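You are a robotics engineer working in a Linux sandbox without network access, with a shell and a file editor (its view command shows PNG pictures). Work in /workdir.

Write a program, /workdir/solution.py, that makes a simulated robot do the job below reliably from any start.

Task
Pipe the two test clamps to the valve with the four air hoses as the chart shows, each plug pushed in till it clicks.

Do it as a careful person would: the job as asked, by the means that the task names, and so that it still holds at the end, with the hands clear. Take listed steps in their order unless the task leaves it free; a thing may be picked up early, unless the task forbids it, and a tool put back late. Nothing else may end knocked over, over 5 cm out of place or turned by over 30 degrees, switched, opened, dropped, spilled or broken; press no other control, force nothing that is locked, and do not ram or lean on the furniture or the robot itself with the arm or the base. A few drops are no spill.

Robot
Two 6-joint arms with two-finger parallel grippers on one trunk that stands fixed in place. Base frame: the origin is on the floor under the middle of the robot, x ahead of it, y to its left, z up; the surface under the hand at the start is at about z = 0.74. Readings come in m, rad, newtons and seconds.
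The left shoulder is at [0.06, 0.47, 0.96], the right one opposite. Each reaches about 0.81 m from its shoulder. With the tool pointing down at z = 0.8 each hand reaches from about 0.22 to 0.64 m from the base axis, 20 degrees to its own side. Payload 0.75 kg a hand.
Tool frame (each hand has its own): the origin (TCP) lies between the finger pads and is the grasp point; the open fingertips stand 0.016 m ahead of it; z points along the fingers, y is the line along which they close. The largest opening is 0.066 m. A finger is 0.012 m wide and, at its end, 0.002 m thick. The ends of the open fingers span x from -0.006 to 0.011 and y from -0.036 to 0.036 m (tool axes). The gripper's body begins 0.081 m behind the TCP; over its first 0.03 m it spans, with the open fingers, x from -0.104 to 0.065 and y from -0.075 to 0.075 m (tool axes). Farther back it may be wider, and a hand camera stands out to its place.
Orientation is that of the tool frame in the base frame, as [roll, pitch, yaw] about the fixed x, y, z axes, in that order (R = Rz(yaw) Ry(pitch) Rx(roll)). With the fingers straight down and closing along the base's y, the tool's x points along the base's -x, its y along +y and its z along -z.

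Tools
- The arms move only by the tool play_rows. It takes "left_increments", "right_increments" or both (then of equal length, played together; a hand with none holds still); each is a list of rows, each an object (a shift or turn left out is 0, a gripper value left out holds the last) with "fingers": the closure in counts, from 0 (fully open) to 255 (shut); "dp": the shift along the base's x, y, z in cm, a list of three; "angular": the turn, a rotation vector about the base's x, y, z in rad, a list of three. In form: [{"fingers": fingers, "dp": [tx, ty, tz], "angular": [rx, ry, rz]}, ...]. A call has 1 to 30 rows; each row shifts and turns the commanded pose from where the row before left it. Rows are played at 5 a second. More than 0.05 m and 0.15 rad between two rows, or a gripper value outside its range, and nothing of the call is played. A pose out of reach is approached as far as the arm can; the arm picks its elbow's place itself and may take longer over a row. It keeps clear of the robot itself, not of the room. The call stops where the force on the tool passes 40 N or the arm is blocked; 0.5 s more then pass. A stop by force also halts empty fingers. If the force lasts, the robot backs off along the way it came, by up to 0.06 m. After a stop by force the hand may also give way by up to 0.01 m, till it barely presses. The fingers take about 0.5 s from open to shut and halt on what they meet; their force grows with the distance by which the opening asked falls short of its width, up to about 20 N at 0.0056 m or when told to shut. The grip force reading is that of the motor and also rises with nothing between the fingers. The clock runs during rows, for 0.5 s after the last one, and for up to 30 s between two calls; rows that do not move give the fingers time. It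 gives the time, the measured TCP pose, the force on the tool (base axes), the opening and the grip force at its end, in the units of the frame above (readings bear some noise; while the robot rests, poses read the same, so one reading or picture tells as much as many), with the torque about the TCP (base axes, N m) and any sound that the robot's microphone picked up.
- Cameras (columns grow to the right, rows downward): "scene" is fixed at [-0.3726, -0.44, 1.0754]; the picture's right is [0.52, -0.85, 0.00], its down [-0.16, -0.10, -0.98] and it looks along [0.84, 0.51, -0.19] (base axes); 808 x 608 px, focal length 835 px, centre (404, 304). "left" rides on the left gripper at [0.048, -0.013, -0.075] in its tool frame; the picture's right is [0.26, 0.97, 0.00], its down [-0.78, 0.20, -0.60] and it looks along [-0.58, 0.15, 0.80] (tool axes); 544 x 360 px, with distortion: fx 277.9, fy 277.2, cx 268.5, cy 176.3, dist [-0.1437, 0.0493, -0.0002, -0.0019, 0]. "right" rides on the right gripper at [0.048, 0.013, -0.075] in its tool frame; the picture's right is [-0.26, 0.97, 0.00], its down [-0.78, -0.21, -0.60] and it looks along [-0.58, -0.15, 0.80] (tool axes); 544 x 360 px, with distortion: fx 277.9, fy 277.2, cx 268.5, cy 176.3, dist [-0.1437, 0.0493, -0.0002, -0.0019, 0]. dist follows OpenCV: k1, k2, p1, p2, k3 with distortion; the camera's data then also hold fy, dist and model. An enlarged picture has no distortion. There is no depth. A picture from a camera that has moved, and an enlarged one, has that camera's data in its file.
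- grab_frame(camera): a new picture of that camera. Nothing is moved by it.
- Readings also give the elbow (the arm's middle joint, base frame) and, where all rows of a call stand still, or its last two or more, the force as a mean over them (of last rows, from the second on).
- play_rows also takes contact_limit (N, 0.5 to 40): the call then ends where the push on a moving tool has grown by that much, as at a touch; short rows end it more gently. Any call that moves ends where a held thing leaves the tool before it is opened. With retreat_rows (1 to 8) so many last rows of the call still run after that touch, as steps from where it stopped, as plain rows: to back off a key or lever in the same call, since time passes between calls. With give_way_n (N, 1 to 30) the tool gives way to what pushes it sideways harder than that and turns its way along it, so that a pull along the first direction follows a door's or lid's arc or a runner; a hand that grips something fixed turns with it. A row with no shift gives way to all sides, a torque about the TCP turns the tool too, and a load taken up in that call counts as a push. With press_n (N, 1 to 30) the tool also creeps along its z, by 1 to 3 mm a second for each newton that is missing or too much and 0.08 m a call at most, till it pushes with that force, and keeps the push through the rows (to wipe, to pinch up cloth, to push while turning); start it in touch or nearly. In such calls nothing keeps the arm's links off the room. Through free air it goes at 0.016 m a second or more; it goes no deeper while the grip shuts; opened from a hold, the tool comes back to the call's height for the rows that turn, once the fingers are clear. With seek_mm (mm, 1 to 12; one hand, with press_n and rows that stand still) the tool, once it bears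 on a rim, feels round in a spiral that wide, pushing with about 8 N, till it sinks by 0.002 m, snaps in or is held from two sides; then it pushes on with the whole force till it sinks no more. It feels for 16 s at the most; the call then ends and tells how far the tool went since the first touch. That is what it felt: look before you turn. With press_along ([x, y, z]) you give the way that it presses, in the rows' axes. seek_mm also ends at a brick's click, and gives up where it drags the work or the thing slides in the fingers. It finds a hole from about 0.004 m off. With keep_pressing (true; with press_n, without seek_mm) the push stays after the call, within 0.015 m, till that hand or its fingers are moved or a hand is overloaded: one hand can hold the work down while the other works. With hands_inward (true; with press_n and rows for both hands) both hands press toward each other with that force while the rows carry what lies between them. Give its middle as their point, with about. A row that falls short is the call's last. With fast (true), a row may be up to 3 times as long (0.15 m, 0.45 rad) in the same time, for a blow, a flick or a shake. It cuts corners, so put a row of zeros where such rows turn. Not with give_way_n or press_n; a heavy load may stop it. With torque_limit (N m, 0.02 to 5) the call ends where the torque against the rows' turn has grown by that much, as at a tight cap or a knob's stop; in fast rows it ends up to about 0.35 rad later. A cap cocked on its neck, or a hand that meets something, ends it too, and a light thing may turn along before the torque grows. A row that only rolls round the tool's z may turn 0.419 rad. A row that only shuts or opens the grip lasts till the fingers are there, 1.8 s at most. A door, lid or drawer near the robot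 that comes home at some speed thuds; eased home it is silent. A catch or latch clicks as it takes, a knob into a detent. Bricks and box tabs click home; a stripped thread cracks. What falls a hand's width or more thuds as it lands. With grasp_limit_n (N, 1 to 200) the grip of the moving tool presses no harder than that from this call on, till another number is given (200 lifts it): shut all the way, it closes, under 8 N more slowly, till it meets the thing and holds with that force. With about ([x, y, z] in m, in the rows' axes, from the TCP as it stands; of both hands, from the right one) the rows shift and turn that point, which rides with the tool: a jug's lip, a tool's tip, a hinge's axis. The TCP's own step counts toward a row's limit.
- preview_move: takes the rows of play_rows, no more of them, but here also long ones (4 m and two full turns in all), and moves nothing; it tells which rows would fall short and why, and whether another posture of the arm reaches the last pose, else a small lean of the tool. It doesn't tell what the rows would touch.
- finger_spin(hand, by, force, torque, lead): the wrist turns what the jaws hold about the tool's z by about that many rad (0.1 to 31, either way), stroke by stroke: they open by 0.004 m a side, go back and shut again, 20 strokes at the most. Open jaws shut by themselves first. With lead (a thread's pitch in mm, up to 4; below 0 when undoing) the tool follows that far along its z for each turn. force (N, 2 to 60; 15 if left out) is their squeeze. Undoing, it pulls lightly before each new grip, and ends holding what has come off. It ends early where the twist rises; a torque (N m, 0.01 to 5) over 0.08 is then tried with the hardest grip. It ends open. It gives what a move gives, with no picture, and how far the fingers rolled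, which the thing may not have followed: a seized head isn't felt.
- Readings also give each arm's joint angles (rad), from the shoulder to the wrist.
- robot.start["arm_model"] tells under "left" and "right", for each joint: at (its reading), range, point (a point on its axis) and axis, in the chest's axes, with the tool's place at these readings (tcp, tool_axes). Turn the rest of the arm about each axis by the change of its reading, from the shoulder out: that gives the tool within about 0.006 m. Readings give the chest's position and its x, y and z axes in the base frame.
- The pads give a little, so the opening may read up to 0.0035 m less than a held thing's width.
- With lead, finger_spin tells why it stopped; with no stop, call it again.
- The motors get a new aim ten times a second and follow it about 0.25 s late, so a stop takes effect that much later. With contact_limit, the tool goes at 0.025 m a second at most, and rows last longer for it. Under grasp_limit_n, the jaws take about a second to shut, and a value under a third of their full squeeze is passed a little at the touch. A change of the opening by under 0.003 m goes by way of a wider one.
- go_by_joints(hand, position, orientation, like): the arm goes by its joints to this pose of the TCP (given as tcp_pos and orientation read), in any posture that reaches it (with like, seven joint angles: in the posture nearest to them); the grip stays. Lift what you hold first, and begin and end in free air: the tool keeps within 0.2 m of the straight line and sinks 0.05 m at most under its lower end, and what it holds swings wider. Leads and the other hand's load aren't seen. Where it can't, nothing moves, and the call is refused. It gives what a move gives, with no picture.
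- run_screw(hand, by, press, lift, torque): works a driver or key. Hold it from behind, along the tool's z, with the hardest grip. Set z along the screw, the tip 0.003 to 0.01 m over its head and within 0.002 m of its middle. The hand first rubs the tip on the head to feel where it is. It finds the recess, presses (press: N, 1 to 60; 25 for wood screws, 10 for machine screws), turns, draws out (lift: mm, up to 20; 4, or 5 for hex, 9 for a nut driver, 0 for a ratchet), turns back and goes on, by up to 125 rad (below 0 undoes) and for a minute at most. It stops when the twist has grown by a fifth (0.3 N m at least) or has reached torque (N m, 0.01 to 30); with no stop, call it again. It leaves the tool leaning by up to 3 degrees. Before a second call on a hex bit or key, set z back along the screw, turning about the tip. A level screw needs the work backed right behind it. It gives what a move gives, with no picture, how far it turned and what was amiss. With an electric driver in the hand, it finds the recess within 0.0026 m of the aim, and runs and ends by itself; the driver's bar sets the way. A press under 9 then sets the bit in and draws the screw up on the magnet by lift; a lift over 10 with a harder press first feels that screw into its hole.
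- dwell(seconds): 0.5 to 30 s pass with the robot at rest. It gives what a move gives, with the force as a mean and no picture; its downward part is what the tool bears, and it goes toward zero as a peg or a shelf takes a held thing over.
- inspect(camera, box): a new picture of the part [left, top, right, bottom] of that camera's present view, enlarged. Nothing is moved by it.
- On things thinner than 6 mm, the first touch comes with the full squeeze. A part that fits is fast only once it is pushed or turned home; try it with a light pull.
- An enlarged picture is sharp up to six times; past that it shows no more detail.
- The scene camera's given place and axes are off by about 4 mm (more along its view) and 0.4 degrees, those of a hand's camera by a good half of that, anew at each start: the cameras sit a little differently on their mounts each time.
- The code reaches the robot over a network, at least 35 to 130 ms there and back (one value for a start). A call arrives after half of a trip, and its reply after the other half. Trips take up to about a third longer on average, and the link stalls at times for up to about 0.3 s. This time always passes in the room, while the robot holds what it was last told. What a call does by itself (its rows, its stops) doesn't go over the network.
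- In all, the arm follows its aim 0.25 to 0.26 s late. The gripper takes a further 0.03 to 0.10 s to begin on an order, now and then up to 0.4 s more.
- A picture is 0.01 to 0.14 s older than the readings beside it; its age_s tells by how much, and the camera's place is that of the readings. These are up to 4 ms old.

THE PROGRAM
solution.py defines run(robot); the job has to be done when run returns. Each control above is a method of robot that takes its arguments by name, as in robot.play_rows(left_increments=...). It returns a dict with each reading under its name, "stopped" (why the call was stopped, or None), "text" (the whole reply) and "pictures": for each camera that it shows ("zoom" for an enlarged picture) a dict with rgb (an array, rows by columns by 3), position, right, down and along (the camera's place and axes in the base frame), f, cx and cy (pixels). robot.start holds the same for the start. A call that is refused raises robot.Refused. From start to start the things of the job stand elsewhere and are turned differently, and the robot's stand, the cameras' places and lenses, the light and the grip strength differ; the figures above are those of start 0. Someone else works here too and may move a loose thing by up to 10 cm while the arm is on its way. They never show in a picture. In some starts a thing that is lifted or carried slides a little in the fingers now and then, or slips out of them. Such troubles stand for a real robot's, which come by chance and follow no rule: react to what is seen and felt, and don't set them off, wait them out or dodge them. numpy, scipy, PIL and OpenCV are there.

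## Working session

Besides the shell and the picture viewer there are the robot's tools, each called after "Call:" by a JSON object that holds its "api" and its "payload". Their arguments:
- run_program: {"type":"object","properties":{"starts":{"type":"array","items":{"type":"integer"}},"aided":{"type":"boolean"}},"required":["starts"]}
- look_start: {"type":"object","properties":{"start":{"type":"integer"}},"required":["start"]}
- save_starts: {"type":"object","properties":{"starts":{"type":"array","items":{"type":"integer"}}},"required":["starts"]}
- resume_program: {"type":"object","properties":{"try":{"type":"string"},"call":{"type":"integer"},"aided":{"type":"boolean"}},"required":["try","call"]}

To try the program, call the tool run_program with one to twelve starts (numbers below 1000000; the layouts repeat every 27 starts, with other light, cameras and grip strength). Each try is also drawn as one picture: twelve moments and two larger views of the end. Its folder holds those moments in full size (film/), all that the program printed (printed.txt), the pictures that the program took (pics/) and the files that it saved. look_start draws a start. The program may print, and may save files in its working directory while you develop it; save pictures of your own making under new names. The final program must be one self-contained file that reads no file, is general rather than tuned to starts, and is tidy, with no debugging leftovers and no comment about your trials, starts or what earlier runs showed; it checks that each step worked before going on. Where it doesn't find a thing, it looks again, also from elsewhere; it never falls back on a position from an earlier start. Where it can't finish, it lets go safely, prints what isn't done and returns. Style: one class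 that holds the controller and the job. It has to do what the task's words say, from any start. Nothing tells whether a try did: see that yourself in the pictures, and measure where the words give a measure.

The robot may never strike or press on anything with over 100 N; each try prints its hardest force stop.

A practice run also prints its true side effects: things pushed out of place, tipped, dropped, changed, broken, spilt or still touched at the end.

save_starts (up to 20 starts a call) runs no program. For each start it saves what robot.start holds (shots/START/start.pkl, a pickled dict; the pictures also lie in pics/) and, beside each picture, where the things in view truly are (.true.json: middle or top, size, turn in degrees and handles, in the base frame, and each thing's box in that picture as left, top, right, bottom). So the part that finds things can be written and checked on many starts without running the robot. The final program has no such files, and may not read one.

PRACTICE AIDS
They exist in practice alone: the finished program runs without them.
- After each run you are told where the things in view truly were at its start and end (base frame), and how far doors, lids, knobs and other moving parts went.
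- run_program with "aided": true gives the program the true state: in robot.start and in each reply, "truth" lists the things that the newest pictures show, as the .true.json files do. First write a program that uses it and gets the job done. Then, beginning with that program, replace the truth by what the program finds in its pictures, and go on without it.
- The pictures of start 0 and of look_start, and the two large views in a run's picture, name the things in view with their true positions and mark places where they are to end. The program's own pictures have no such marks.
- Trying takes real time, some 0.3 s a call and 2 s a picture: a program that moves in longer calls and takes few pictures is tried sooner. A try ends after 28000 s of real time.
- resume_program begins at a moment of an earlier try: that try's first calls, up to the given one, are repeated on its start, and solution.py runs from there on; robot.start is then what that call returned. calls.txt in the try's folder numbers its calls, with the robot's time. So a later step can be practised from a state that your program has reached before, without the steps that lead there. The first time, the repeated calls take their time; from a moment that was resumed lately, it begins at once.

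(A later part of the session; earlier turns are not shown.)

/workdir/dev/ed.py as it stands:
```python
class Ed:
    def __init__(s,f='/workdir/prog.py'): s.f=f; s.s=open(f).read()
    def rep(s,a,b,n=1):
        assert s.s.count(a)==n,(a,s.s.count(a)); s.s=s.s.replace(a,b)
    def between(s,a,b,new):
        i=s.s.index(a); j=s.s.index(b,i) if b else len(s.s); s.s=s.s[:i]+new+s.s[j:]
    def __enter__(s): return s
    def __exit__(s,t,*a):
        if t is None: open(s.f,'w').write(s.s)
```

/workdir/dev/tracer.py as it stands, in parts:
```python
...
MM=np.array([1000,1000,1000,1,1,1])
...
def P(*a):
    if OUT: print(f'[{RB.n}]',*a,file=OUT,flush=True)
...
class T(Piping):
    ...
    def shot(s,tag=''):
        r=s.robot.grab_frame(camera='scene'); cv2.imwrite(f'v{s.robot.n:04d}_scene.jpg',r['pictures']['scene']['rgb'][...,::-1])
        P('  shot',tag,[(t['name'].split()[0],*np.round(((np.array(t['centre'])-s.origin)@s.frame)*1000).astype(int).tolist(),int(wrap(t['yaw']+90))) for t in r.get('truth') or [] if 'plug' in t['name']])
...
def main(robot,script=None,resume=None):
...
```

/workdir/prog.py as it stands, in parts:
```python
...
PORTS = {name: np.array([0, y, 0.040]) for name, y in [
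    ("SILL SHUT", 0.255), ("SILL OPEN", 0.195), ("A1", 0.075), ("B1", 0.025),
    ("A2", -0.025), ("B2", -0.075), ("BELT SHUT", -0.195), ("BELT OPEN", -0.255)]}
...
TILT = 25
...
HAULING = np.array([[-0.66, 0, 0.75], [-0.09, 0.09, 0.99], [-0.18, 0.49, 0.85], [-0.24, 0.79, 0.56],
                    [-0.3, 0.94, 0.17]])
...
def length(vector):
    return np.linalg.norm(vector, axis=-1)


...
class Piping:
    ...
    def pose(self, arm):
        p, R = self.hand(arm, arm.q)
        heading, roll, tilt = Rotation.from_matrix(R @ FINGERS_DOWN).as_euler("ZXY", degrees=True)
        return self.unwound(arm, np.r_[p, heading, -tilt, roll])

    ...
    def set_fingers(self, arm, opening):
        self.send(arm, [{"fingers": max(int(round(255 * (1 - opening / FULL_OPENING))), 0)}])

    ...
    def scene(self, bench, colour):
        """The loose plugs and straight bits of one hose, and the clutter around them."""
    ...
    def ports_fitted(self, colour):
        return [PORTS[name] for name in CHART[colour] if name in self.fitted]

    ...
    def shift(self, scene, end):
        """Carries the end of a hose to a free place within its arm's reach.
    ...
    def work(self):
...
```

View /workdir/tmp/p1.png

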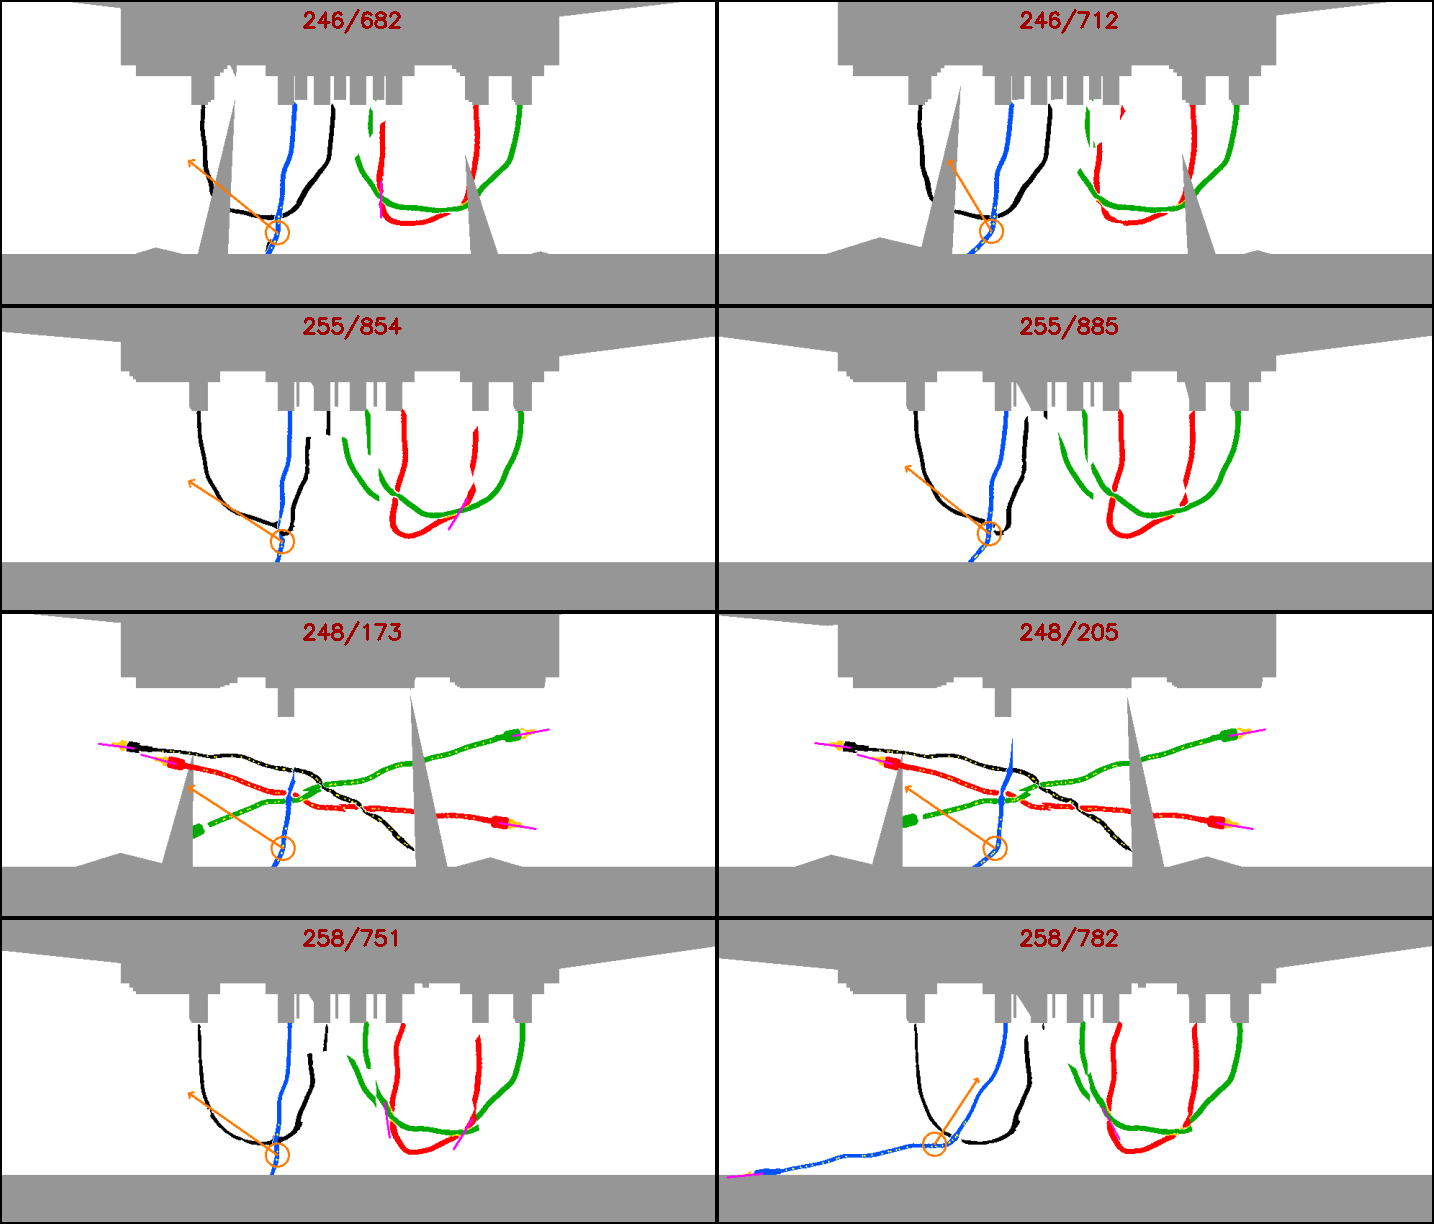

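```bash
cd /workdir/dev && python3 - <<'E'
from ed import Ed
with Ed() as e:
    e.rep('''[:, None]
        return path

    @staticmethod
    def hauling''','''[:, None]
        return [*path, goal]

    @staticmethod
    def hauling''')
    e.between('''        anchor = scene.anchors[0]
        path = np.array([(start + goal) / 2]''','''    def shift(''','''        anchor, mirror = scene.anchors[0], scene.arm.mirror[:3]
        span = length(start[:3] - anchor)
        path = np.array([(start + goal) / 2] + [goal] * len(HAULING))
        path[:-1, :3] = anchor + min(0.92 * span, 0.2) * HAULING * mirror
        path[-1, 1] = anchor[1] + 0.57 * span * mirror[1]
        return path

''')
    e.rep('''        self.move(arm, *path, pace=0.018)
        self.move(arm, goal, pace=0.018)
''','''        self.move(arm, *path[:-1], pace=0.018)
        self.move(arm, path[-1], pace=0.018)
''')
E
cd /workdir; sed -n '/def carrying/,/def lay_out/p' prog.py; cat > src/sab.py <<'E'
import sys; sys.path[:0]=['/workdir','/workdir/dev']
import tracer
from tracer import *
def script(C):
    insert,move=T.insert,T.move; done=set()
    rng=np.random.default_rng(int(abs(C.reply['left_tcp_pos'][0])*1e6)); count=[rng.integers(1,30)]
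    def drop(s,arm,what):
        s.set_fingers(arm,0.05); s.robot.dwell(seconds=2); arm.put_down=None; P('  SABOTAGE',what,s.pose(arm)*MM); s.shot('dropped'); s._setbacks=getattr(s,'_setbacks',0)-1
        raise RuntimeError('sabotage')
    def dropping(s,arm,colour,name):
        if s.ports_fitted(colour) and colour not in done and colour in ('blue','green'):
            done.add(colour)
            s.move(arm,np.r_[-0.1,PORTS[name][1],0.075,0,TILT,0])
            s.move(arm,np.r_[-0.17,PORTS[name][1]-0.03*arm.side,0.08,60*arm.side,TILT,0])
            drop(s,arm,colour)
        return insert(s,arm,colour,name)
    def moving(s,arm,*goals,**k):
        if arm.put_down is not None and len(goals)>2 and len(s.fitted)%2==0:
            if 0<count[0]<=len(goals):
                n=count[0]; count[0]=-1; move(s,arm,*goals[:n],**k); drop(s,arm,'air')
            count[0]-=len(goals)
        return move(s,arm,*goals,**k)
    T.insert,T.move=dropping,moving
    C.work()
def run(robot): tracer.main(robot,script)
E
cp src/sab.py solution.py; cp prog.py src/prog_079.py
```

```text
    def carrying(self, scene, end, grip, goal):
        """The way through the air from the hold to the goal."""
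        lift = [0, 0, min(0.04 + 0.55 * length(end - grip.spot.place), 0.16)]
        path = np.array([self.over_bench(shifted(pose, lift)) for pose in (grip.arm.put_down, goal)])
        if end[0] < self.edge:
            path[1, 0] = -0.09
        for anchor in scene.anchors:
            ways = path[:, :3] - anchor
            room = np.sqrt(np.maximum(self.leash(scene, grip.spot, end) ** 2 - ways[:, 2] ** 2, 0.06 ** 2))
            path[:, :2] = anchor[:2] + ways[:, :2] * np.minimum(room / length(ways[:, :2]), 1)[:, None]
        return [*path, goal]

    @staticmethod
    def hauling(scene, start, goal):
        """The way for a hose that hangs from its fitted plug over the edge: up over that plug, down along the rig."""
        anchor, mirror = scene.anchors[0], scene.arm.mirror[:3]
        span = length(start[:3] - anchor)
        path = np.array([(start + goal) / 2] + [goal] * len(HAULING))
        path[:-1, :3] = anchor + min(0.92 * span, 0.2) * HAULING * mirror
        path[-1, 1] = anchor[1] + 0.57 * span * mirror[1]
        return path

    def shift(self, scene, end):
        """Carries the end of a hose to a free place within its arm's reach.

        A hose curls as it slides, so it is laid out anew if its tail has swung to the bench's edge.
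        """
        planned, goal, backwards = self.plan_shift(scene, end)
        arm = planned.arm
        self.pin(scene, arm, planned.pose, goal)
        self.take(planned, scene.colour)
        if scene.anchors and end[0] < self.edge:
            path = self.hauling(scene, arm.put_down, goal)
        else:
            path = self.carrying(scene, end, planned, goal)
        self.move(arm, *path[:-1], pace=0.018)
        self.move(arm, path[-1], pace=0.018)
        self.unpin(arm)
        for _ in range(LAYINGS):
            if scene.anchors or not self.hangs_over(arm, scene.colour):
                break
            self.lay_out(arm, 0 if arm is scene.arm else -0.1 * arm.side, backwards)
            self.move(arm, shifted(self.pose(arm), [-0.01, 0, -0.025]))
        self.let_go(arm)

    def lay_out(self, arm, y, backwards=False):
```

Call:
{"api": "run_program", "payload": {"starts": [275,282,283,285,292,295,274,280,284,273,281,287], "aided": true}}

```text
start 275: the program ran to its end; ended at 907 s after 725 calls; force stops 0; side effects: rig red a on the floor; rig red b on the floor; picture: runs/079_start275/film.png
truly, at the start (base frame, m): blue air hose middle [0.345, 0.034, 0.746]; blue hose plug middle [0.261, 0.256, 0.747], turned 31.0 degrees; blue hose plug middle [0.389, -0.199, 0.747], turned -179.0 degrees; black air hose middle [0.307, 0.026, 0.746]; black hose plug middle [0.371, 0.253, 0.747], turned -4.0 degrees; green air hose middle [0.302, -0.056, 0.745]; green hose plug middle [0.364, -0.287, 0.747], turned -169.0 degrees; red air hose middle [0.276, -0.033, 0.743]; red hose plug middle [0.328, 0.199, 0.747], turned -13.0 degrees; red hose plug middle [0.243, -0.269, 0.747], turned 171.0 degrees
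truly, at the end (base frame, m): blue air hose middle [0.303, 0.104, 0.77]; blue hose plug middle [0.42, 0.035, 0.779], turned -89.0 degrees; blue hose plug middle [0.421, 0.215, 0.78], turned -95.0 degrees; black air hose middle [0.301, 0.073, 0.765]; black hose plug middle [0.421, -0.015, 0.779], turned 91.0 degrees; black hose plug middle [0.421, 0.155, 0.78], turned 91.0 degrees; green air hose middle [0.305, -0.174, 0.774]; green hose plug middle [0.421, -0.295, 0.78], turned -90.0 degrees; green hose plug middle [0.421, -0.065, 0.779], turned -90.0 degrees; red air hose middle [0.481, -0.617, 0.003]; red hose plug middle [0.343, -0.691, 0.008], turned 84.0 degrees
Setback: sabotage.
Setback: sabotage.
Setback: sabotage.
Setback: no loose hose is in sight.
Setback: no loose hose is in sight.
Setback: no loose hose is in sight.
Setback: no loose hose is in sight.
Setback: no loose hose is in sight.
Traceback (most recent call last):
  File "/workdir/dev/tracer.py", line 151, in main
    script(C) if script else C.work()
    ~~~~~~^^^
  File "solution.py", line 24, in script
    C.work()
    ~~~~~~^^
  File "/workdir/prog.py", line 1313, in work
    self.pipe()
    ~~~~~~~~~^^
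  File "/workdir/prog.py", line 1307, in pipe
    self.recover()
    ~~~~~~~~~~~~^^
  File "/workdir/dev/tracer.py", line 126, in recover
    if s._setbacks>=CAP: raise SystemError('cap')
                         ^^^^^^^^^^^^^^^^^^^^^^^^
SystemError: cap

start 282: the program ran to its end; ended at 1024 s after 800 calls; force stops 0; side effects: rig red a on the floor; rig red b on the floor; picture: runs/079_start282/film.png
truly, at the start (base frame, m): blue air hose middle [0.386, -0.027, 0.745]; blue hose plug middle [0.391, 0.211, 0.747], turned 4.0 degrees; blue hose plug middle [0.359, -0.264, 0.747], turned 168.0 degrees; black air hose middle [0.39, -0.146, 0.746]; black hose plug middle [0.353, 0.084, 0.748], turned 25.0 degrees; black hose plug middle [0.359, -0.379, 0.748], turned 163.0 degrees; green air hose middle [0.397, 0.012, 0.747]; green hose plug middle [0.347, 0.24, 0.747], turned -160.0 degrees; green hose plug middle [0.381, -0.222, 0.748], turned -10.0 degrees; red air hose middle [0.23, 0.048, 0.743]; red hose plug middle [0.246, 0.285, 0.747], turned -2.0 degrees; red hose plug middle [0.225, -0.19, 0.747], turned 177.0 degrees
truly, at the end (base frame, m): blue air hose middle [0.3, 0.219, 0.762]; blue hose plug middle [0.421, 0.135, 0.78], turned -89.0 degrees; blue hose plug middle [0.421, 0.315, 0.78], turned -93.0 degrees; black air hose middle [0.299, 0.169, 0.764]; black hose plug middle [0.421, 0.085, 0.78], turned -90.0 degrees; black hose plug middle [0.421, 0.255, 0.779], turned -90.0 degrees; green air hose middle [0.305, -0.075, 0.773]; green hose plug middle [0.421, -0.195, 0.78], turned -88.0 degrees; green hose plug middle [0.42, 0.035, 0.78], turned -91.0 degrees; red air hose middle [0.161, -0.568, 0.027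]; red hose plug middle [0.262, -0.629, 0.007], turned 81.0 degrees
Setback: sabotage.
Setback: sabotage.
Setback: sabotage.
Setback: the right fingers do not hold what they should.
Setback: no loose hose is in sight.
Setback: no loose hose is in sight.
Setback: no loose hose is in sight.
Setback: no loose hose is in sight.
Traceback (most recent call last):
  File "/workdir/dev/tracer.py", line 151, in main
    script(C) if script else C.work()
    ~~~~~~^^^
  File "solution.py", line 24, in script
    C.work()
    ~~~~~~^^
  File "/workdir/prog.py", line 1313, in work
    self.pipe()
    ~~~~~~~~~^^
  File "/workdir/prog.py", line 1307, in pipe
    self.recover()
    ~~~~~~~~~~~~^^
  File "/workdir/dev/tracer.py", line 126, in recover
    if s._setbacks>=CAP: raise SystemError('cap')
                         ^^^^^^^^^^^^^^^^^^^^^^^^
SystemError: cap

start 283: the program ran to its end; ended at 1027 s after 796 calls; force stops 0; side effects: none; picture: runs/079_start283/film.png
truly, at the start (base frame, m): blue air hose middle [0.399, 0.115, 0.743]; blue hose plug middle [0.43, 0.349, 0.747], turned -9.0 degrees; blue hose plug middle [0.416, -0.12, 0.747], turned -169.0 degrees; black air hose middle [0.338, 0.044, 0.743]; black hose plug middle [0.336, 0.282, 0.747], turned 2.0 degrees; black hose plug middle [0.351, -0.194, 0.747], turned -178.0 degrees; green air hose middle [0.275, 0.132, 0.743]; green hose plug middle [0.271, 0.37, 0.747], turned 2.0 degrees; green hose plug middle [0.29, -0.105, 0.747], turned -178.0 degrees; red air hose middle [0.264, -0.046, 0.743]; red hose plug middle [0.225, 0.189, 0.747], turned 11.0 degrees; red hose plug middle [0.312, -0.279, 0.747], turned -170.0 degrees
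truly, at the end (base frame, m): blue air hose middle [0.3, 0.168, 0.767]; blue hose plug middle [0.421, 0.085, 0.78], turned -90.0 degrees; blue hose plug middle [0.421, 0.265, 0.78], turned -91.0 degrees; black air hose middle [0.3, 0.119, 0.759]; black hose plug middle [0.421, 0.035, 0.779], turned -90.0 degrees; black hose plug middle [0.421, 0.205, 0.78], turned -90.0 degrees; green air hose middle [0.305, -0.125, 0.762]; green hose plug middle [0.421, -0.015, 0.779], turned -90.0 degrees; green hose plug middle [0.421, -0.245, 0.78], turned -90.0 degrees; red air hose middle [0.297, -0.12, 0.765]; red hose plug middle [0.421, -0.065, 0.78], turned -90.0 degrees; red hose plug middle [0.421, -0.185, 0.78], turned -91.0 degrees
Setback: sabotage.
Setback: sabotage.
Setback: sabotage.
All eight plugs have clicked in.
fitted 8

start 285: the program ran to its end; ended at 956 s after 731 calls; force stops 0; side effects: rig red a on the floor; rig red b on the floor; picture: runs/079_start285/film.png
truly, at the start (base frame, m): blue air hose middle [0.363, 0.103, 0.743]; blue hose plug middle [0.365, 0.34, 0.747], turned -6.0 degrees; blue hose plug middle [0.383, -0.133, 0.747], turned 179.0 degrees; black air hose middle [0.341, -0.007, 0.747]; black hose plug middle [0.417, 0.219, 0.747], turned 159.0 degrees; black hose plug middle [0.262, -0.232, 0.749], turned -17.0 degrees; green air hose middle [0.325, 0.211, 0.747]; green hose plug middle [0.309, 0.448, 0.747], turned 3.0 degrees; green hose plug middle [0.364, -0.023, 0.748], turned -174.0 degrees; red air hose middle [0.26, -0.007, 0.746]; red hose plug middle [0.221, 0.225, 0.747], turned 6.0 degrees; red hose plug middle [0.357, -0.221, 0.748], turned -148.0 degrees; hose chart middle [0.739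, 0.042, 0.873], turned -109.0 degrees
truly, at the end (base frame, m): blue air hose middle [0.302, 0.212, 0.769]; blue hose plug middle [0.421, 0.135, 0.779], turned -90.0 degrees; blue hose plug middle [0.421, 0.315, 0.78], turned -90.0 degrees; black air hose middle [0.299, 0.169, 0.761]; black hose plug middle [0.421, 0.085, 0.78], turned -88.0 degrees; black hose plug middle [0.421, 0.255, 0.78], turned -91.0 degrees; green air hose middle [0.305, -0.075, 0.769]; green hose plug middle [0.421, -0.195, 0.78], turned -91.0 degrees; green hose plug middle [0.421, 0.035, 0.78], turned -90.0 degrees
Setback: sabotage.
Setback: sabotage.
Setback: sabotage.
Setback: the left arm fell short.
Setback: the left arm fell short.
Setback: no loose hose is in sight.
Setback: no loose hose is in sight.
Setback: no loose hose is in sight.
Traceback (most recent call last):
  File "/workdir/dev/tracer.py", line 151, in main
    script(C) if script else C.work()
    ~~~~~~^^^
  File "solution.py", line 24, in script
    C.work()
    ~~~~~~^^
  File "/workdir/prog.py", line 1313, in work
    self.pipe()
    ~~~~~~~~~^^
  File "/workdir/prog.py", line 1307, in pipe
    self.recover()
    ~~~~~~~~~~~~^^
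  File "/workdir/dev/tracer.py", line 126, in recover
    if s._setbacks>=CAP: raise SystemError('cap')
                         ^^^^^^^^^^^^^^^^^^^^^^^^
SystemError: cap

start 292: the program ran to its end; ended at 800 s after 579 calls; force stops 0; side effects: rig red a on the floor; rig red b on the floor; picture: runs/079_start292/film.png
truly, at the start (base frame, m): blue air hose middle [0.385, 0.158, 0.743]; blue hose plug middle [0.415, 0.394, 0.747], turned -6.0 degrees; blue hose plug middle [0.365, -0.079, 0.747], turned 174.0 degrees; black air hose middle [0.301, -0.026, 0.743]; black hose plug middle [0.305, 0.212, 0.747], turned 0.0 degrees; black hose plug middle [0.309, -0.264, 0.747], turned -180.0 degrees; green air hose middle [0.231, 0.088, 0.743]; green hose plug middle [0.227, 0.325, 0.747], turned -2.0 degrees; green hose plug middle [0.253, -0.149, 0.747], turned 179.0 degrees; red air hose middle [0.208, -0.065, 0.745]; red hose plug middle [0.261, 0.163, 0.748], turned -21.0 degrees; red hose plug middle [0.231, -0.296, 0.747], turned -164.0 degrees
truly, at the end (base frame, m): blue air hose middle [0.241, 0.208, 0.761]; blue hose plug middle [0.18, 0.406, 0.748], turned 2.0 degrees; blue hose plug middle [0.421, 0.135, 0.779], turned -90.0 degrees; black air hose middle [0.3, 0.17, 0.759]; black hose plug middle [0.421, 0.085, 0.779], turned -90.0 degrees; black hose plug middle [0.421, 0.255, 0.78], turned -91.0 degrees; green air hose middle [0.305, -0.074, 0.77]; green hose plug middle [0.421, -0.195, 0.78], turned -90.0 degrees; green hose plug middle [0.421, 0.035, 0.78], turned -91.0 degrees
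Setback: sabotage.
Setback: sabotage.
Setback: sabotage.
Setback: the blue hose offers no hold.
Setback: the blue hose offers no hold.
Setback: the blue hose offers no hold.
Setback: the blue hose offers no hold.
Setback: the blue hose offers no hold.
Traceback (most recent call last):
  File "/workdir/dev/tracer.py", line 151, in main
    script(C) if script else C.work()
    ~~~~~~^^^
  File "solution.py", line 24, in script
    C.work()
    ~~~~~~^^
  File "/workdir/prog.py", line 1313, in work
    self.pipe()
    ~~~~~~~~~^^
  File "/workdir/prog.py", line 1307, in pipe
    self.recover()
    ~~~~~~~~~~~~^^
  File "/workdir/dev/tracer.py", line 126, in recover
    if s._setbacks>=CAP: raise SystemError('cap')
                         ^^^^^^^^^^^^^^^^^^^^^^^^
SystemError: cap

start 295: the program ran to its end; ended at 1243 s after 939 calls; force stops 0; side effects: none; picture: runs/079_start295/film.png
truly, at the start (base frame, m): blue air hose middle [0.33, 0.041, 0.752]; blue hose plug middle [0.246, 0.26, 0.747], turned -153.0 degrees; blue hose plug middle [0.361, -0.193, 0.748], turned 3.0 degrees; black air hose middle [0.299, -0.137, 0.743]; black hose plug middle [0.327, 0.099, 0.747], turned -5.0 degrees; black hose plug middle [0.282, -0.375, 0.747], turned 175.0 degrees; green air hose middle [0.378, 0.075, 0.743]; green hose plug middle [0.347, 0.311, 0.747], turned 8.0 degrees; green hose plug middle [0.421, -0.159, 0.747], turned -172.0 degrees; red hose plug middle [0.214, -0.252, 0.747], turned -179.0 degrees
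truly, at the end (base frame, m): blue air hose middle [0.3, 0.113, 0.772]; blue hose plug middle [0.421, 0.035, 0.779], turned -89.0 degrees; blue hose plug middle [0.421, 0.215, 0.78], turned 89.0 degrees; black air hose middle [0.3, 0.07, 0.761]; black hose plug middle [0.421, 0.155, 0.78], turned -90.0 degrees; black hose plug middle [0.421, -0.015, 0.78], turned -90.0 degrees; green air hose middle [0.222, -0.077, 0.723]; green hose plug middle [0.128, -0.092, 0.538], turned 89.0 degrees; green hose plug middle [0.42, -0.065, 0.779], turned -91.0 degrees; red air hose middle [0.297, -0.174, 0.761]; red hose plug middle [0.421, -0.115, 0.78], turned -90.0 degrees; red hose plug middle [0.421, -0.235, 0.78], turned -90.0 degrees
Setback: sabotage.
Setback: sabotage.
Setback: the right arm fell short.
Setback: no hold on the green hose where it was seen.
Setback: sabotage.
Setback: the right fingers do not hold what they should.
Setback: the right fingers do not hold what they should.
Setback: no loose hose is in sight.
Traceback (most recent call last):
  File "/workdir/dev/tracer.py", line 151, in main
    script(C) if script else C.work()
    ~~~~~~^^^
  File "solution.py", line 24, in script
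    C.work()
    ~~~~~~^^
  File "/workdir/prog.py", line 1313, in work
    self.pipe()
    ~~~~~~~~~^^
  File "/workdir/prog.py", line 1307, in pipe
    self.recover()
    ~~~~~~~~~~~~^^
  File "/workdir/dev/tracer.py", line 126, in recover
    if s._setbacks>=CAP: raise SystemError('cap')
                         ^^^^^^^^^^^^^^^^^^^^^^^^
SystemError: cap

start 274: the program ran to its end; ended at 807 s after 666 calls; force stops 0; side effects: rig red a on the floor; rig red b on the floor; picture: runs/079_start274/film.png
truly, at the start (base frame, m): blue air hose middle [0.416, -0.016, 0.743]; blue hose plug middle [0.412, 0.222, 0.747], turned 2.0 degrees; blue hose plug middle [0.43, -0.253, 0.747], turned -178.0 degrees; black air hose middle [0.452, -0.088, 0.743]; black hose plug middle [0.457, 0.15, 0.747], turned 0.0 degrees; black hose plug middle [0.459, -0.326, 0.747], turned -180.0 degrees; green air hose middle [0.364, 0.027, 0.743]; green hose plug middle [0.347, 0.264, 0.747], turned 6.0 degrees; green hose plug middle [0.393, -0.21, 0.747], turned -175.0 degrees; red air hose middle [0.327, -0.022, 0.743]; red hose plug middle [0.31, 0.215, 0.747], turned 5.0 degrees; red hose plug middle [0.355, -0.258, 0.747], turned -175.0 degrees
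truly, at the end (base frame, m): blue air hose middle [0.35, 0.165, 0.769]; blue hose plug middle [0.471, 0.085, 0.78], turned -89.0 degrees; blue hose plug middle [0.471, 0.265, 0.78], turned -94.0 degrees; black air hose middle [0.35, 0.12, 0.76]; black hose plug middle [0.471, 0.035, 0.78], turned -90.0 degrees; black hose plug middle [0.471, 0.205, 0.78], turned -90.0 degrees; green air hose middle [0.355, -0.124, 0.771]; green hose plug middle [0.471, -0.245, 0.78], turned -91.0 degrees; green hose plug middle [0.471, -0.015, 0.779], turned -90.0 degrees; red air hose middle [0.373, -0.633, 0.041]; red hose plug middle [0.446, -0.657, 0.009], turned 112.0 degrees
Setback: sabotage.
Setback: sabotage.
Setback: sabotage.
Setback: no loose hose is in sight.
Setback: no loose hose is in sight.
Setback: no loose hose is in sight.
Setback: no loose hose is in sight.
Setback: no loose hose is in sight.
Traceback (most recent call last):
  File "/workdir/dev/tracer.py", line 151, in main
    script(C) if script else C.work()
    ~~~~~~^^^
  File "solution.py", line 24, in script
    C.work()
    ~~~~~~^^
  File "/workdir/prog.py", line 1313, in work
    self.pipe()
    ~~~~~~~~~^^
  File "/workdir/prog.py", line 1307, in pipe
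    self.recover()
    ~~~~~~~~~~~~^^
  File "/workdir/dev/tracer.py", line 126, in recover
    if s._setbacks>=CAP: raise SystemError('cap')
                         ^^^^^^^^^^^^^^^^^^^^^^^^
SystemError: cap

start 280: the program ran to its end; ended at 745 s after 552 calls; force stops 0; side effects: rig green a on the floor; rig green b on the floor; picture: runs/079_start280/film.png
truly, at the start (base frame, m): blue air hose middle [0.419, 0.118, 0.745]; blue hose plug middle [0.454, 0.354, 0.747], turned -6.0 degrees; blue hose plug middle [0.361, -0.111, 0.748], turned 154.0 degrees; black air hose middle [0.411, -0.016, 0.743]; black hose plug middle [0.386, 0.22, 0.747], turned 5.0 degrees; black hose plug middle [0.452, -0.25, 0.747], turned -174.0 degrees; green air hose middle [0.356, 0.137, 0.745]; green hose plug middle [0.412, 0.369, 0.747], turned -14.0 degrees; green hose plug middle [0.306, -0.096, 0.748], turned 164.0 degrees; red air hose middle [0.32, -0.062, 0.743]; red hose plug middle [0.283, 0.174, 0.747], turned 10.0 degrees; red hose plug middle [0.367, -0.295, 0.747], turned -170.0 degrees
truly, at the end (base frame, m): blue air hose middle [0.353, 0.163, 0.767]; blue hose plug middle [0.471, 0.085, 0.779], turned -89.0 degrees; blue hose plug middle [0.471, 0.265, 0.78], turned -92.0 degrees; black air hose middle [0.349, 0.12, 0.762]; black hose plug middle [0.471, 0.035, 0.78], turned -90.0 degrees; black hose plug middle [0.471, 0.205, 0.78], turned -90.0 degrees; green air hose middle [0.235, -0.591, 0.008]; green hose plug middle [0.427, -0.67, 0.008], turned 86.0 degrees; red air hose middle [0.348, -0.125, 0.76]; red hose plug middle [0.471, -0.185, 0.78], turned -90.0 degrees; red hose plug middle [0.471, -0.065, 0.779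], turned -90.0 degrees
Setback: sabotage.
Setback: sabotage.
Setback: no loose hose is in sight.
Setback: no loose hose is in sight.
Setback: no loose hose is in sight.
Setback: no loose hose is in sight.
Setback: no loose hose is in sight.
Traceback (most recent call last):
  File "/workdir/dev/tracer.py", line 151, in main
    script(C) if script else C.work()
    ~~~~~~^^^
  File "solution.py", line 24, in script
    C.work()
    ~~~~~~^^
  File "/workdir/prog.py", line 1313, in work
    self.pipe()
    ~~~~~~~~~^^
  File "/workdir/prog.py", line 1307, in pipe
    self.recover()
    ~~~~~~~~~~~~^^
  File "/workdir/dev/tracer.py", line 126, in recover
    if s._setbacks>=CAP: raise SystemError('cap')
                         ^^^^^^^^^^^^^^^^^^^^^^^^
SystemError: cap

start 284: the program ran to its end; ended at 1361 s after 1021 calls; force stops 0; side effects: none; picture: runs/079_start284/film.png
truly, at the start (base frame, m): blue air hose middle [0.416, 0.146, 0.743]; blue hose plug middle [0.43, 0.384, 0.747], turned -3.0 degrees; blue hose plug middle [0.412, -0.092, 0.747], turned 175.0 degrees; black air hose middle [0.366, 0.091, 0.745]; black hose plug middle [0.321, 0.324, 0.748], turned 20.0 degrees; black hose plug middle [0.378, -0.147, 0.747], turned 177.0 degrees; green air hose middle [0.332, 0.166, 0.743]; green hose plug middle [0.336, 0.404, 0.747], turned 0.0 degrees; green hose plug middle [0.34, -0.072, 0.747], turned -180.0 degrees; red air hose middle [0.289, 0.014, 0.743]; red hose plug middle [0.269, 0.251, 0.747], turned 6.0 degrees; red hose plug middle [0.32, -0.222, 0.747], turned -174.0 degrees
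truly, at the end (base frame, m): blue air hose middle [0.353, 0.174, 0.772]; blue hose plug middle [0.47, 0.265, 0.779], turned 90.0 degrees; blue hose plug middle [0.47, 0.085, 0.779], turned -91.0 degrees; black air hose middle [0.349, 0.121, 0.767]; black hose plug middle [0.471, 0.035, 0.779], turned -92.0 degrees; black hose plug middle [0.47, 0.205, 0.779], turned -88.0 degrees; green air hose middle [0.355, -0.126, 0.762]; green hose plug middle [0.471, -0.245, 0.779], turned -88.0 degrees; green hose plug middle [0.471, -0.015, 0.78], turned -90.0 degrees; red air hose middle [0.348, -0.105, 0.775]; red hose plug middle [0.47, -0.065, 0.779], turned -90.0 degrees; red hose plug middle [0.471, -0.185, 0.78], turned -93.0 degrees
Setback: sabotage.
Setback: sabotage.
Setback: sabotage.
Setback: the right fingers do not hold what they should.
Setback: the right fingers do not hold what they should.
Setback: the right fingers do not hold what they should.
All eight plugs have clicked in.
fitted 8

start 273: the program ran to its end; ended at 1110 s after 857 calls; force stops 0; side effects: none; picture: runs/079_start273/film.png
truly, at the start (base frame, m): blue air hose middle [0.451, 0.098, 0.743]; blue hose plug middle [0.452, 0.336, 0.747], turned 1.0 degrees; blue hose plug middle [0.46, -0.14, 0.747], turned -179.0 degrees; black air hose middle [0.434, -0.096, 0.743]; black hose plug middle [0.421, 0.142, 0.747], turned 4.0 degrees; black hose plug middle [0.458, -0.332, 0.747], turned -176.0 degrees; green air hose middle [0.492, 0.039, 0.743]; green hose plug middle [0.504, 0.276, 0.747], turned -2.0 degrees; green hose plug middle [0.491, -0.2, 0.747], turned 178.0 degrees; red air hose middle [0.317, -0.069, 0.743]; red hose plug middle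 [0.31, 0.169, 0.747], turned 3.0 degrees; red hose plug middle [0.334, -0.306, 0.747], turned -177.0 degrees
truly, at the end (base frame, m): blue air hose middle [0.403, 0.166, 0.766]; blue hose plug middle [0.521, 0.085, 0.78], turned -90.0 degrees; blue hose plug middle [0.521, 0.265, 0.78], turned -92.0 degrees; black air hose middle [0.399, 0.119, 0.764]; black hose plug middle [0.521, 0.035, 0.78], turned -90.0 degrees; black hose plug middle [0.521, 0.205, 0.78], turned -90.0 degrees; green air hose middle [0.408, -0.135, 0.767]; green hose plug middle [0.52, -0.015, 0.78], turned -91.0 degrees; green hose plug middle [0.521, -0.245, 0.78], turned -99.0 degrees; red air hose middle [0.398, -0.126, 0.759]; red hose plug middle [0.521, -0.185, 0.779], turned -89.0 degrees; red hose plug middle [0.52, -0.065, 0.78], turned -90.0 degrees
Setback: sabotage.
Setback: sabotage.
Setback: sabotage.
All eight plugs have clicked in.
fitted 8

start 281: the program ran to its end; ended at 964 s after 784 calls; force stops 0; side effects: none; picture: runs/079_start281/film.png
truly, at the start (base frame, m): blue air hose middle [0.46, -0.012, 0.743]; blue hose plug middle [0.477, 0.226, 0.747], turned -3.0 degrees; blue hose plug middle [0.454, -0.25, 0.747], turned 177.0 degrees; black air hose middle [0.503, -0.11, 0.743]; black hose plug middle [0.5, 0.128, 0.747], turned 2.0 degrees; black hose plug middle [0.517, -0.348, 0.747], turned -178.0 degrees; green air hose middle [0.356, -0.011, 0.743]; green hose plug middle [0.325, 0.225, 0.747], turned 9.0 degrees; green hose plug middle [0.398, -0.245, 0.747], turned -171.0 degrees; red air hose middle [0.317, -0.178, 0.743]; red hose plug middle [0.283, 0.057, 0.747], turned 18.0 degrees; red hose plug middle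 [0.329, -0.416, 0.747], turned -180.0 degrees
truly, at the end (base frame, m): blue air hose middle [0.399, 0.119, 0.768]; blue hose plug middle [0.52, 0.035, 0.78], turned -89.0 degrees; blue hose plug middle [0.521, 0.215, 0.78], turned -89.0 degrees; black air hose middle [0.4, 0.069, 0.76]; black hose plug middle [0.521, -0.015, 0.78], turned -90.0 degrees; black hose plug middle [0.521, 0.155, 0.78], turned -90.0 degrees; green air hose middle [0.405, -0.183, 0.774]; green hose plug middle [0.521, -0.295, 0.78], turned -97.0 degrees; green hose plug middle [0.52, -0.065, 0.78], turned -89.0 degrees; red air hose middle [0.398, -0.175, 0.76]; red hose plug middle [0.521, -0.235, 0.779], turned -89.0 degrees; red hose plug middle [0.521, -0.115, 0.78], turned -90.0 degrees
Setback: sabotage.
Setback: sabotage.
Setback: sabotage.
All eight plugs have clicked in.
fitted 8

start 287: the program ran to its end; ended at 1075 s after 861 calls; force stops 0; side effects: none; picture: runs/079_start287/film.png
truly, at the start (base frame, m): blue air hose middle [0.487, 0.109, 0.743]; blue hose plug middle [0.538, 0.341, 0.747], turned -12.0 degrees; blue hose plug middle [0.447, -0.126, 0.747], turned 169.0 degrees; black air hose middle [0.503, -0.138, 0.743]; black hose plug middle [0.517, 0.1, 0.747], turned -2.0 degrees; black hose plug middle [0.501, -0.376, 0.747], turned 178.0 degrees; green air hose middle [0.367, 0.114, 0.743]; green hose plug middle [0.384, 0.351, 0.747], turned -2.0 degrees; green hose plug middle [0.363, -0.124, 0.747], turned 177.0 degrees; red air hose middle [0.309, 0.008, 0.743]; red hose plug middle [0.31, 0.246, 0.747], turned 1.0 degrees; red hose plug middle [0.318, -0.23, 0.747], turned -179.0 degrees
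truly, at the end (base frame, m): blue air hose middle [0.402, 0.166, 0.767]; blue hose plug middle [0.521, 0.085, 0.779], turned -89.0 degrees; blue hose plug middle [0.521, 0.265, 0.78], turned -91.0 degrees; black air hose middle [0.399, 0.121, 0.762]; black hose plug middle [0.521, 0.035, 0.78], turned -91.0 degrees; black hose plug middle [0.521, 0.205, 0.78], turned -91.0 degrees; green air hose middle [0.405, -0.127, 0.762]; green hose plug middle [0.521, -0.015, 0.78], turned -89.0 degrees; green hose plug middle [0.521, -0.245, 0.78], turned -90.0 degrees; red air hose middle [0.398, -0.126, 0.766]; red hose plug middle [0.521, -0.065, 0.78], turned 90.0 degrees; red hose plug middle [0.521, -0.185, 0.78], turned 90.0 degrees
Setback: sabotage.
Setback: sabotage.
Setback: sabotage.
All eight plugs have clicked in.
fitted 8
```

```bash
cd /workdir && cp src/prog_065.py solution.py; python3 dev/sm.py 079 | sed 's/!tage.)/!!/g; s/([-0-9]*,[-0-9]*) //g'; grep "SABOTAGE air" runs/079*/out.txt | cut -c10-
```

```text
079_start273 38:B2 106:BELTSHUT ? 167:~green 205:~green 243:A2 HANGS !! 292:A2 364:BELTOPEN !! 397:~green 428:~green 455:BELTOPEN 510:A1 579:SILLSHUT !! 612:~blue 644:SILLSHUT 697:~black 733:B1 802:SILLOPEN END fitted 8 t 1109.7 real 1983
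079_start274 38:~black 73:~red 109:B2 <thud> <thud, thud> !! 143:A2 212:BELTOPEN !! 245:~green 276:BELTOPEN 331:B1 399:SILLOPEN 451:A1 522:SILLSHUT !! 555:~blue 589:SILLSHUT !oose hose is in sight') !oose hose is in sight') !oose hose is in sight') !oose hose is in sight') !oose hose is in sight') if s._setbacks>=CAP: raise SystemError('cap') SystemError: cap
079_start275 38:~blue 75:A1 143:SILLSHUT !! 175:~blue 207:~blue 238:~blue 267:SILLSHUT 322:B1 390:SILLOPEN 444:~green 480:B2 <thud> <thud, thud, thud> !! 515:A2 582:BELTOPEN !! 615:~green 647:BELTOPEN !oose hose is in sight') !oose hose is in sight') !oose hose is in sight') !oose hose is in sight') !oose hose is in sight') if s._setbacks>=CAP: raise SystemError('cap') SystemError: cap
079_start280 38:~green 76:B2 144:BELTSHUT 195:A2 <thud> <thud, thud> !! 229:A1 295:SILLSHUT !! 324:~blue 356:SILLSHUT 410:B1 476:SILLOPEN !oose hose is in sight') !oose hose is in sight') !oose hose is in sight') !oose hose is in sight') !oose hose is in sight') if s._setbacks>=CAP: raise SystemError('cap') SystemError: cap
079_start281 38:A2 !! 69:B2 136:BELTSHUT 191:A2 259:BELTOPEN !! 292:~green 324:~green 354:~green 384:BELTOPEN 439:~black 474:B1 541:SILLOPEN 597:A1 666:SILLSHUT !! 699:~blue 731:SILLSHUT END fitted 8 t 963.6 real 1715
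079_start282 38:~red HANGS 86:~black PINNED 148:B2 <thud, thud, thud> !! 178:A1 ? 249:SILLSHUT ? ? !! 286:~blue 316:SILLSHUT 365:~green PINNED 423:B1 486:SILLOPEN 539:A2 605:BELTOPEN !! 638:~green 669:~green !right fingers do not hold what they should') 698:~green 731:BELTOPEN !oose hose is in sight') !oose hose is in sight') !oose hose is in sight') !oose hose is in sight') if s._setbacks>=CAP: raise SystemError('cap') SystemError: cap
079_start283 38:~red HANGS 88:~blue 123:A2 !! 159:B1 230:SILLOPEN 280:A1 349:SILLSHUT !! 381:~blue 414:~blue 441:SILLSHUT 492:A2 560:BELTOPEN <thud> !! 593:~green 623:BELTOPEN 675:B2 745:BELTSHUT END fitted 8 t 1027.0 real 1829
079_start284 38:~red HANGS 88:A1 <thud> !! 120:A1 190:SILLSHUT !! 223:~blue 253:~blue 285:SILLSHUT 342:B1 408:SILLOPEN 460:A2 528:BELTOPEN !! 561:~green 594:BELTOPEN 647:B2 HANGS HANGS HANGS HANGS 752:~red 783:~red !right fingers do not hold what they should') 812:~red 845:~red !right fingers do not hold what they should') 875:~red !right fingers do not hold what they should') 904:~red ? 938:~red 970:BELTSHUT END fitted 8 t 1360.9 real 2609
079_start285 38:~red 74:B2 <thud> <thud, thud> !! 109:~green 144:A2 FAIL230:BELTOPEN !! 263:~green 295:BELTOPEN 348:B1 413:SILLOPEN 464:A1 533:SILLSHUT !! 566:~blue 599:~blue !left arm fell short') 619:~blue !left arm fell short') 640:~blue 669:SILLSHUT !oose hose is in sight') !oose hose is in sight') !oose hose is in sight') if s._setbacks>=CAP: raise SystemError('cap') SystemError: cap
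079_start287 38:~red HANGS 88:~black 125:A2 <thud> !! 162:A2 229:BELTOPEN !! 262:~green 293:BELTOPEN 350:~blue 386:A1 457:SILLSHUT !! 491:~blue 523:SILLSHUT 577:B1 646:SILLOPEN 702:~red 738:B2 805:BELTSHUT END fitted 8 t 1074.8 real 1975
079_start292 38:B2 <thud> <thud, thud> !! 74:A2 141:BELTOPEN <thud> !! 174:~green 203:BELTOPEN 256:B1 323:SILLOPEN 375:A1 HANGS HANGS HANGS HANGS 490:~blue 521:SILLSHUT !! 555:~blue !blue hose offers no hold') 561:~blue !blue hose offers no hold') 567:~blue !blue hose offers no hold') 573:~blue !blue hose offers no hold') 579:~blue !blue hose offers no hold') if s._setbacks>=CAP: raise SystemError('cap') SystemError: cap
079_start295 38:~red HANGS 87:~black HANGS <thud> !! 127:~blue PINNED 185:B1 254:SILLOPEN 306:~green 341:A2 409:BELTOPEN !! 441:~green !right arm fell short') 467:~green 500:~green 533:~green ? ? ? !old on the green hose where it was seen') 552:B2 NOPIN 620:BELTSHUT FAIL692:A1 NOPIN 761:SILLSHUT !! 794:~blue 826:SILLSHUT 878:~green !right fingers do not hold what they should') 909:~green !right fingers do not hold what they should') !oose hose is in sight') if s._setbacks>=CAP: raise SystemError('cap') SystemError: cap
start273/out.txt:[279]   SABOTAGE air [ -59.9 -106.3  237.5   88.2   28.9    0.1]
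start274/out.txt:[130]   SABOTAGE air [ -32.3 -456.5  491.6   88.2   43.4    0.6]
start275/out.txt:[502]   SABOTAGE air [ -37.7 -396.1  451.6   88.6   42.1   -0.4]
start280/out.txt:[216]   SABOTAGE air [ -31.8 -410.9  495.4   86.7   40.2    0.4]
start281/out.txt:[57]   SABOTAGE air [-103.5 -497.6   81.6  -90.5   29.7    0.6]
start282/out.txt:[166]   SABOTAGE air [ -62.1 -600.9  380.8  -88.3   61.3   -0.7]
start283/out.txt:[146]   SABOTAGE air [-78.3 -33.3  61.6  86.8  25.    0.2]
start284/out.txt:[111]   SABOTAGE air [-58.9 151.2 234.2 -87.9  29.4  -1.3]
start285/out.txt:[96]   SABOTAGE air [ -15.8 -457.9  506.6   88.5   44.3    0.8]
start287/out.txt:[149]   SABOTAGE air [ -57.8 -110.4  239.9   89.3   29.8   -0.2]
start292/out.txt:[61]   SABOTAGE air [ -38.9 -397.1  454.4   88.3   41.     0.3]
start295/out.txt:[118]   SABOTAGE air [-68.3  15.7 137.1 -90.   25.3  -0.4]
```

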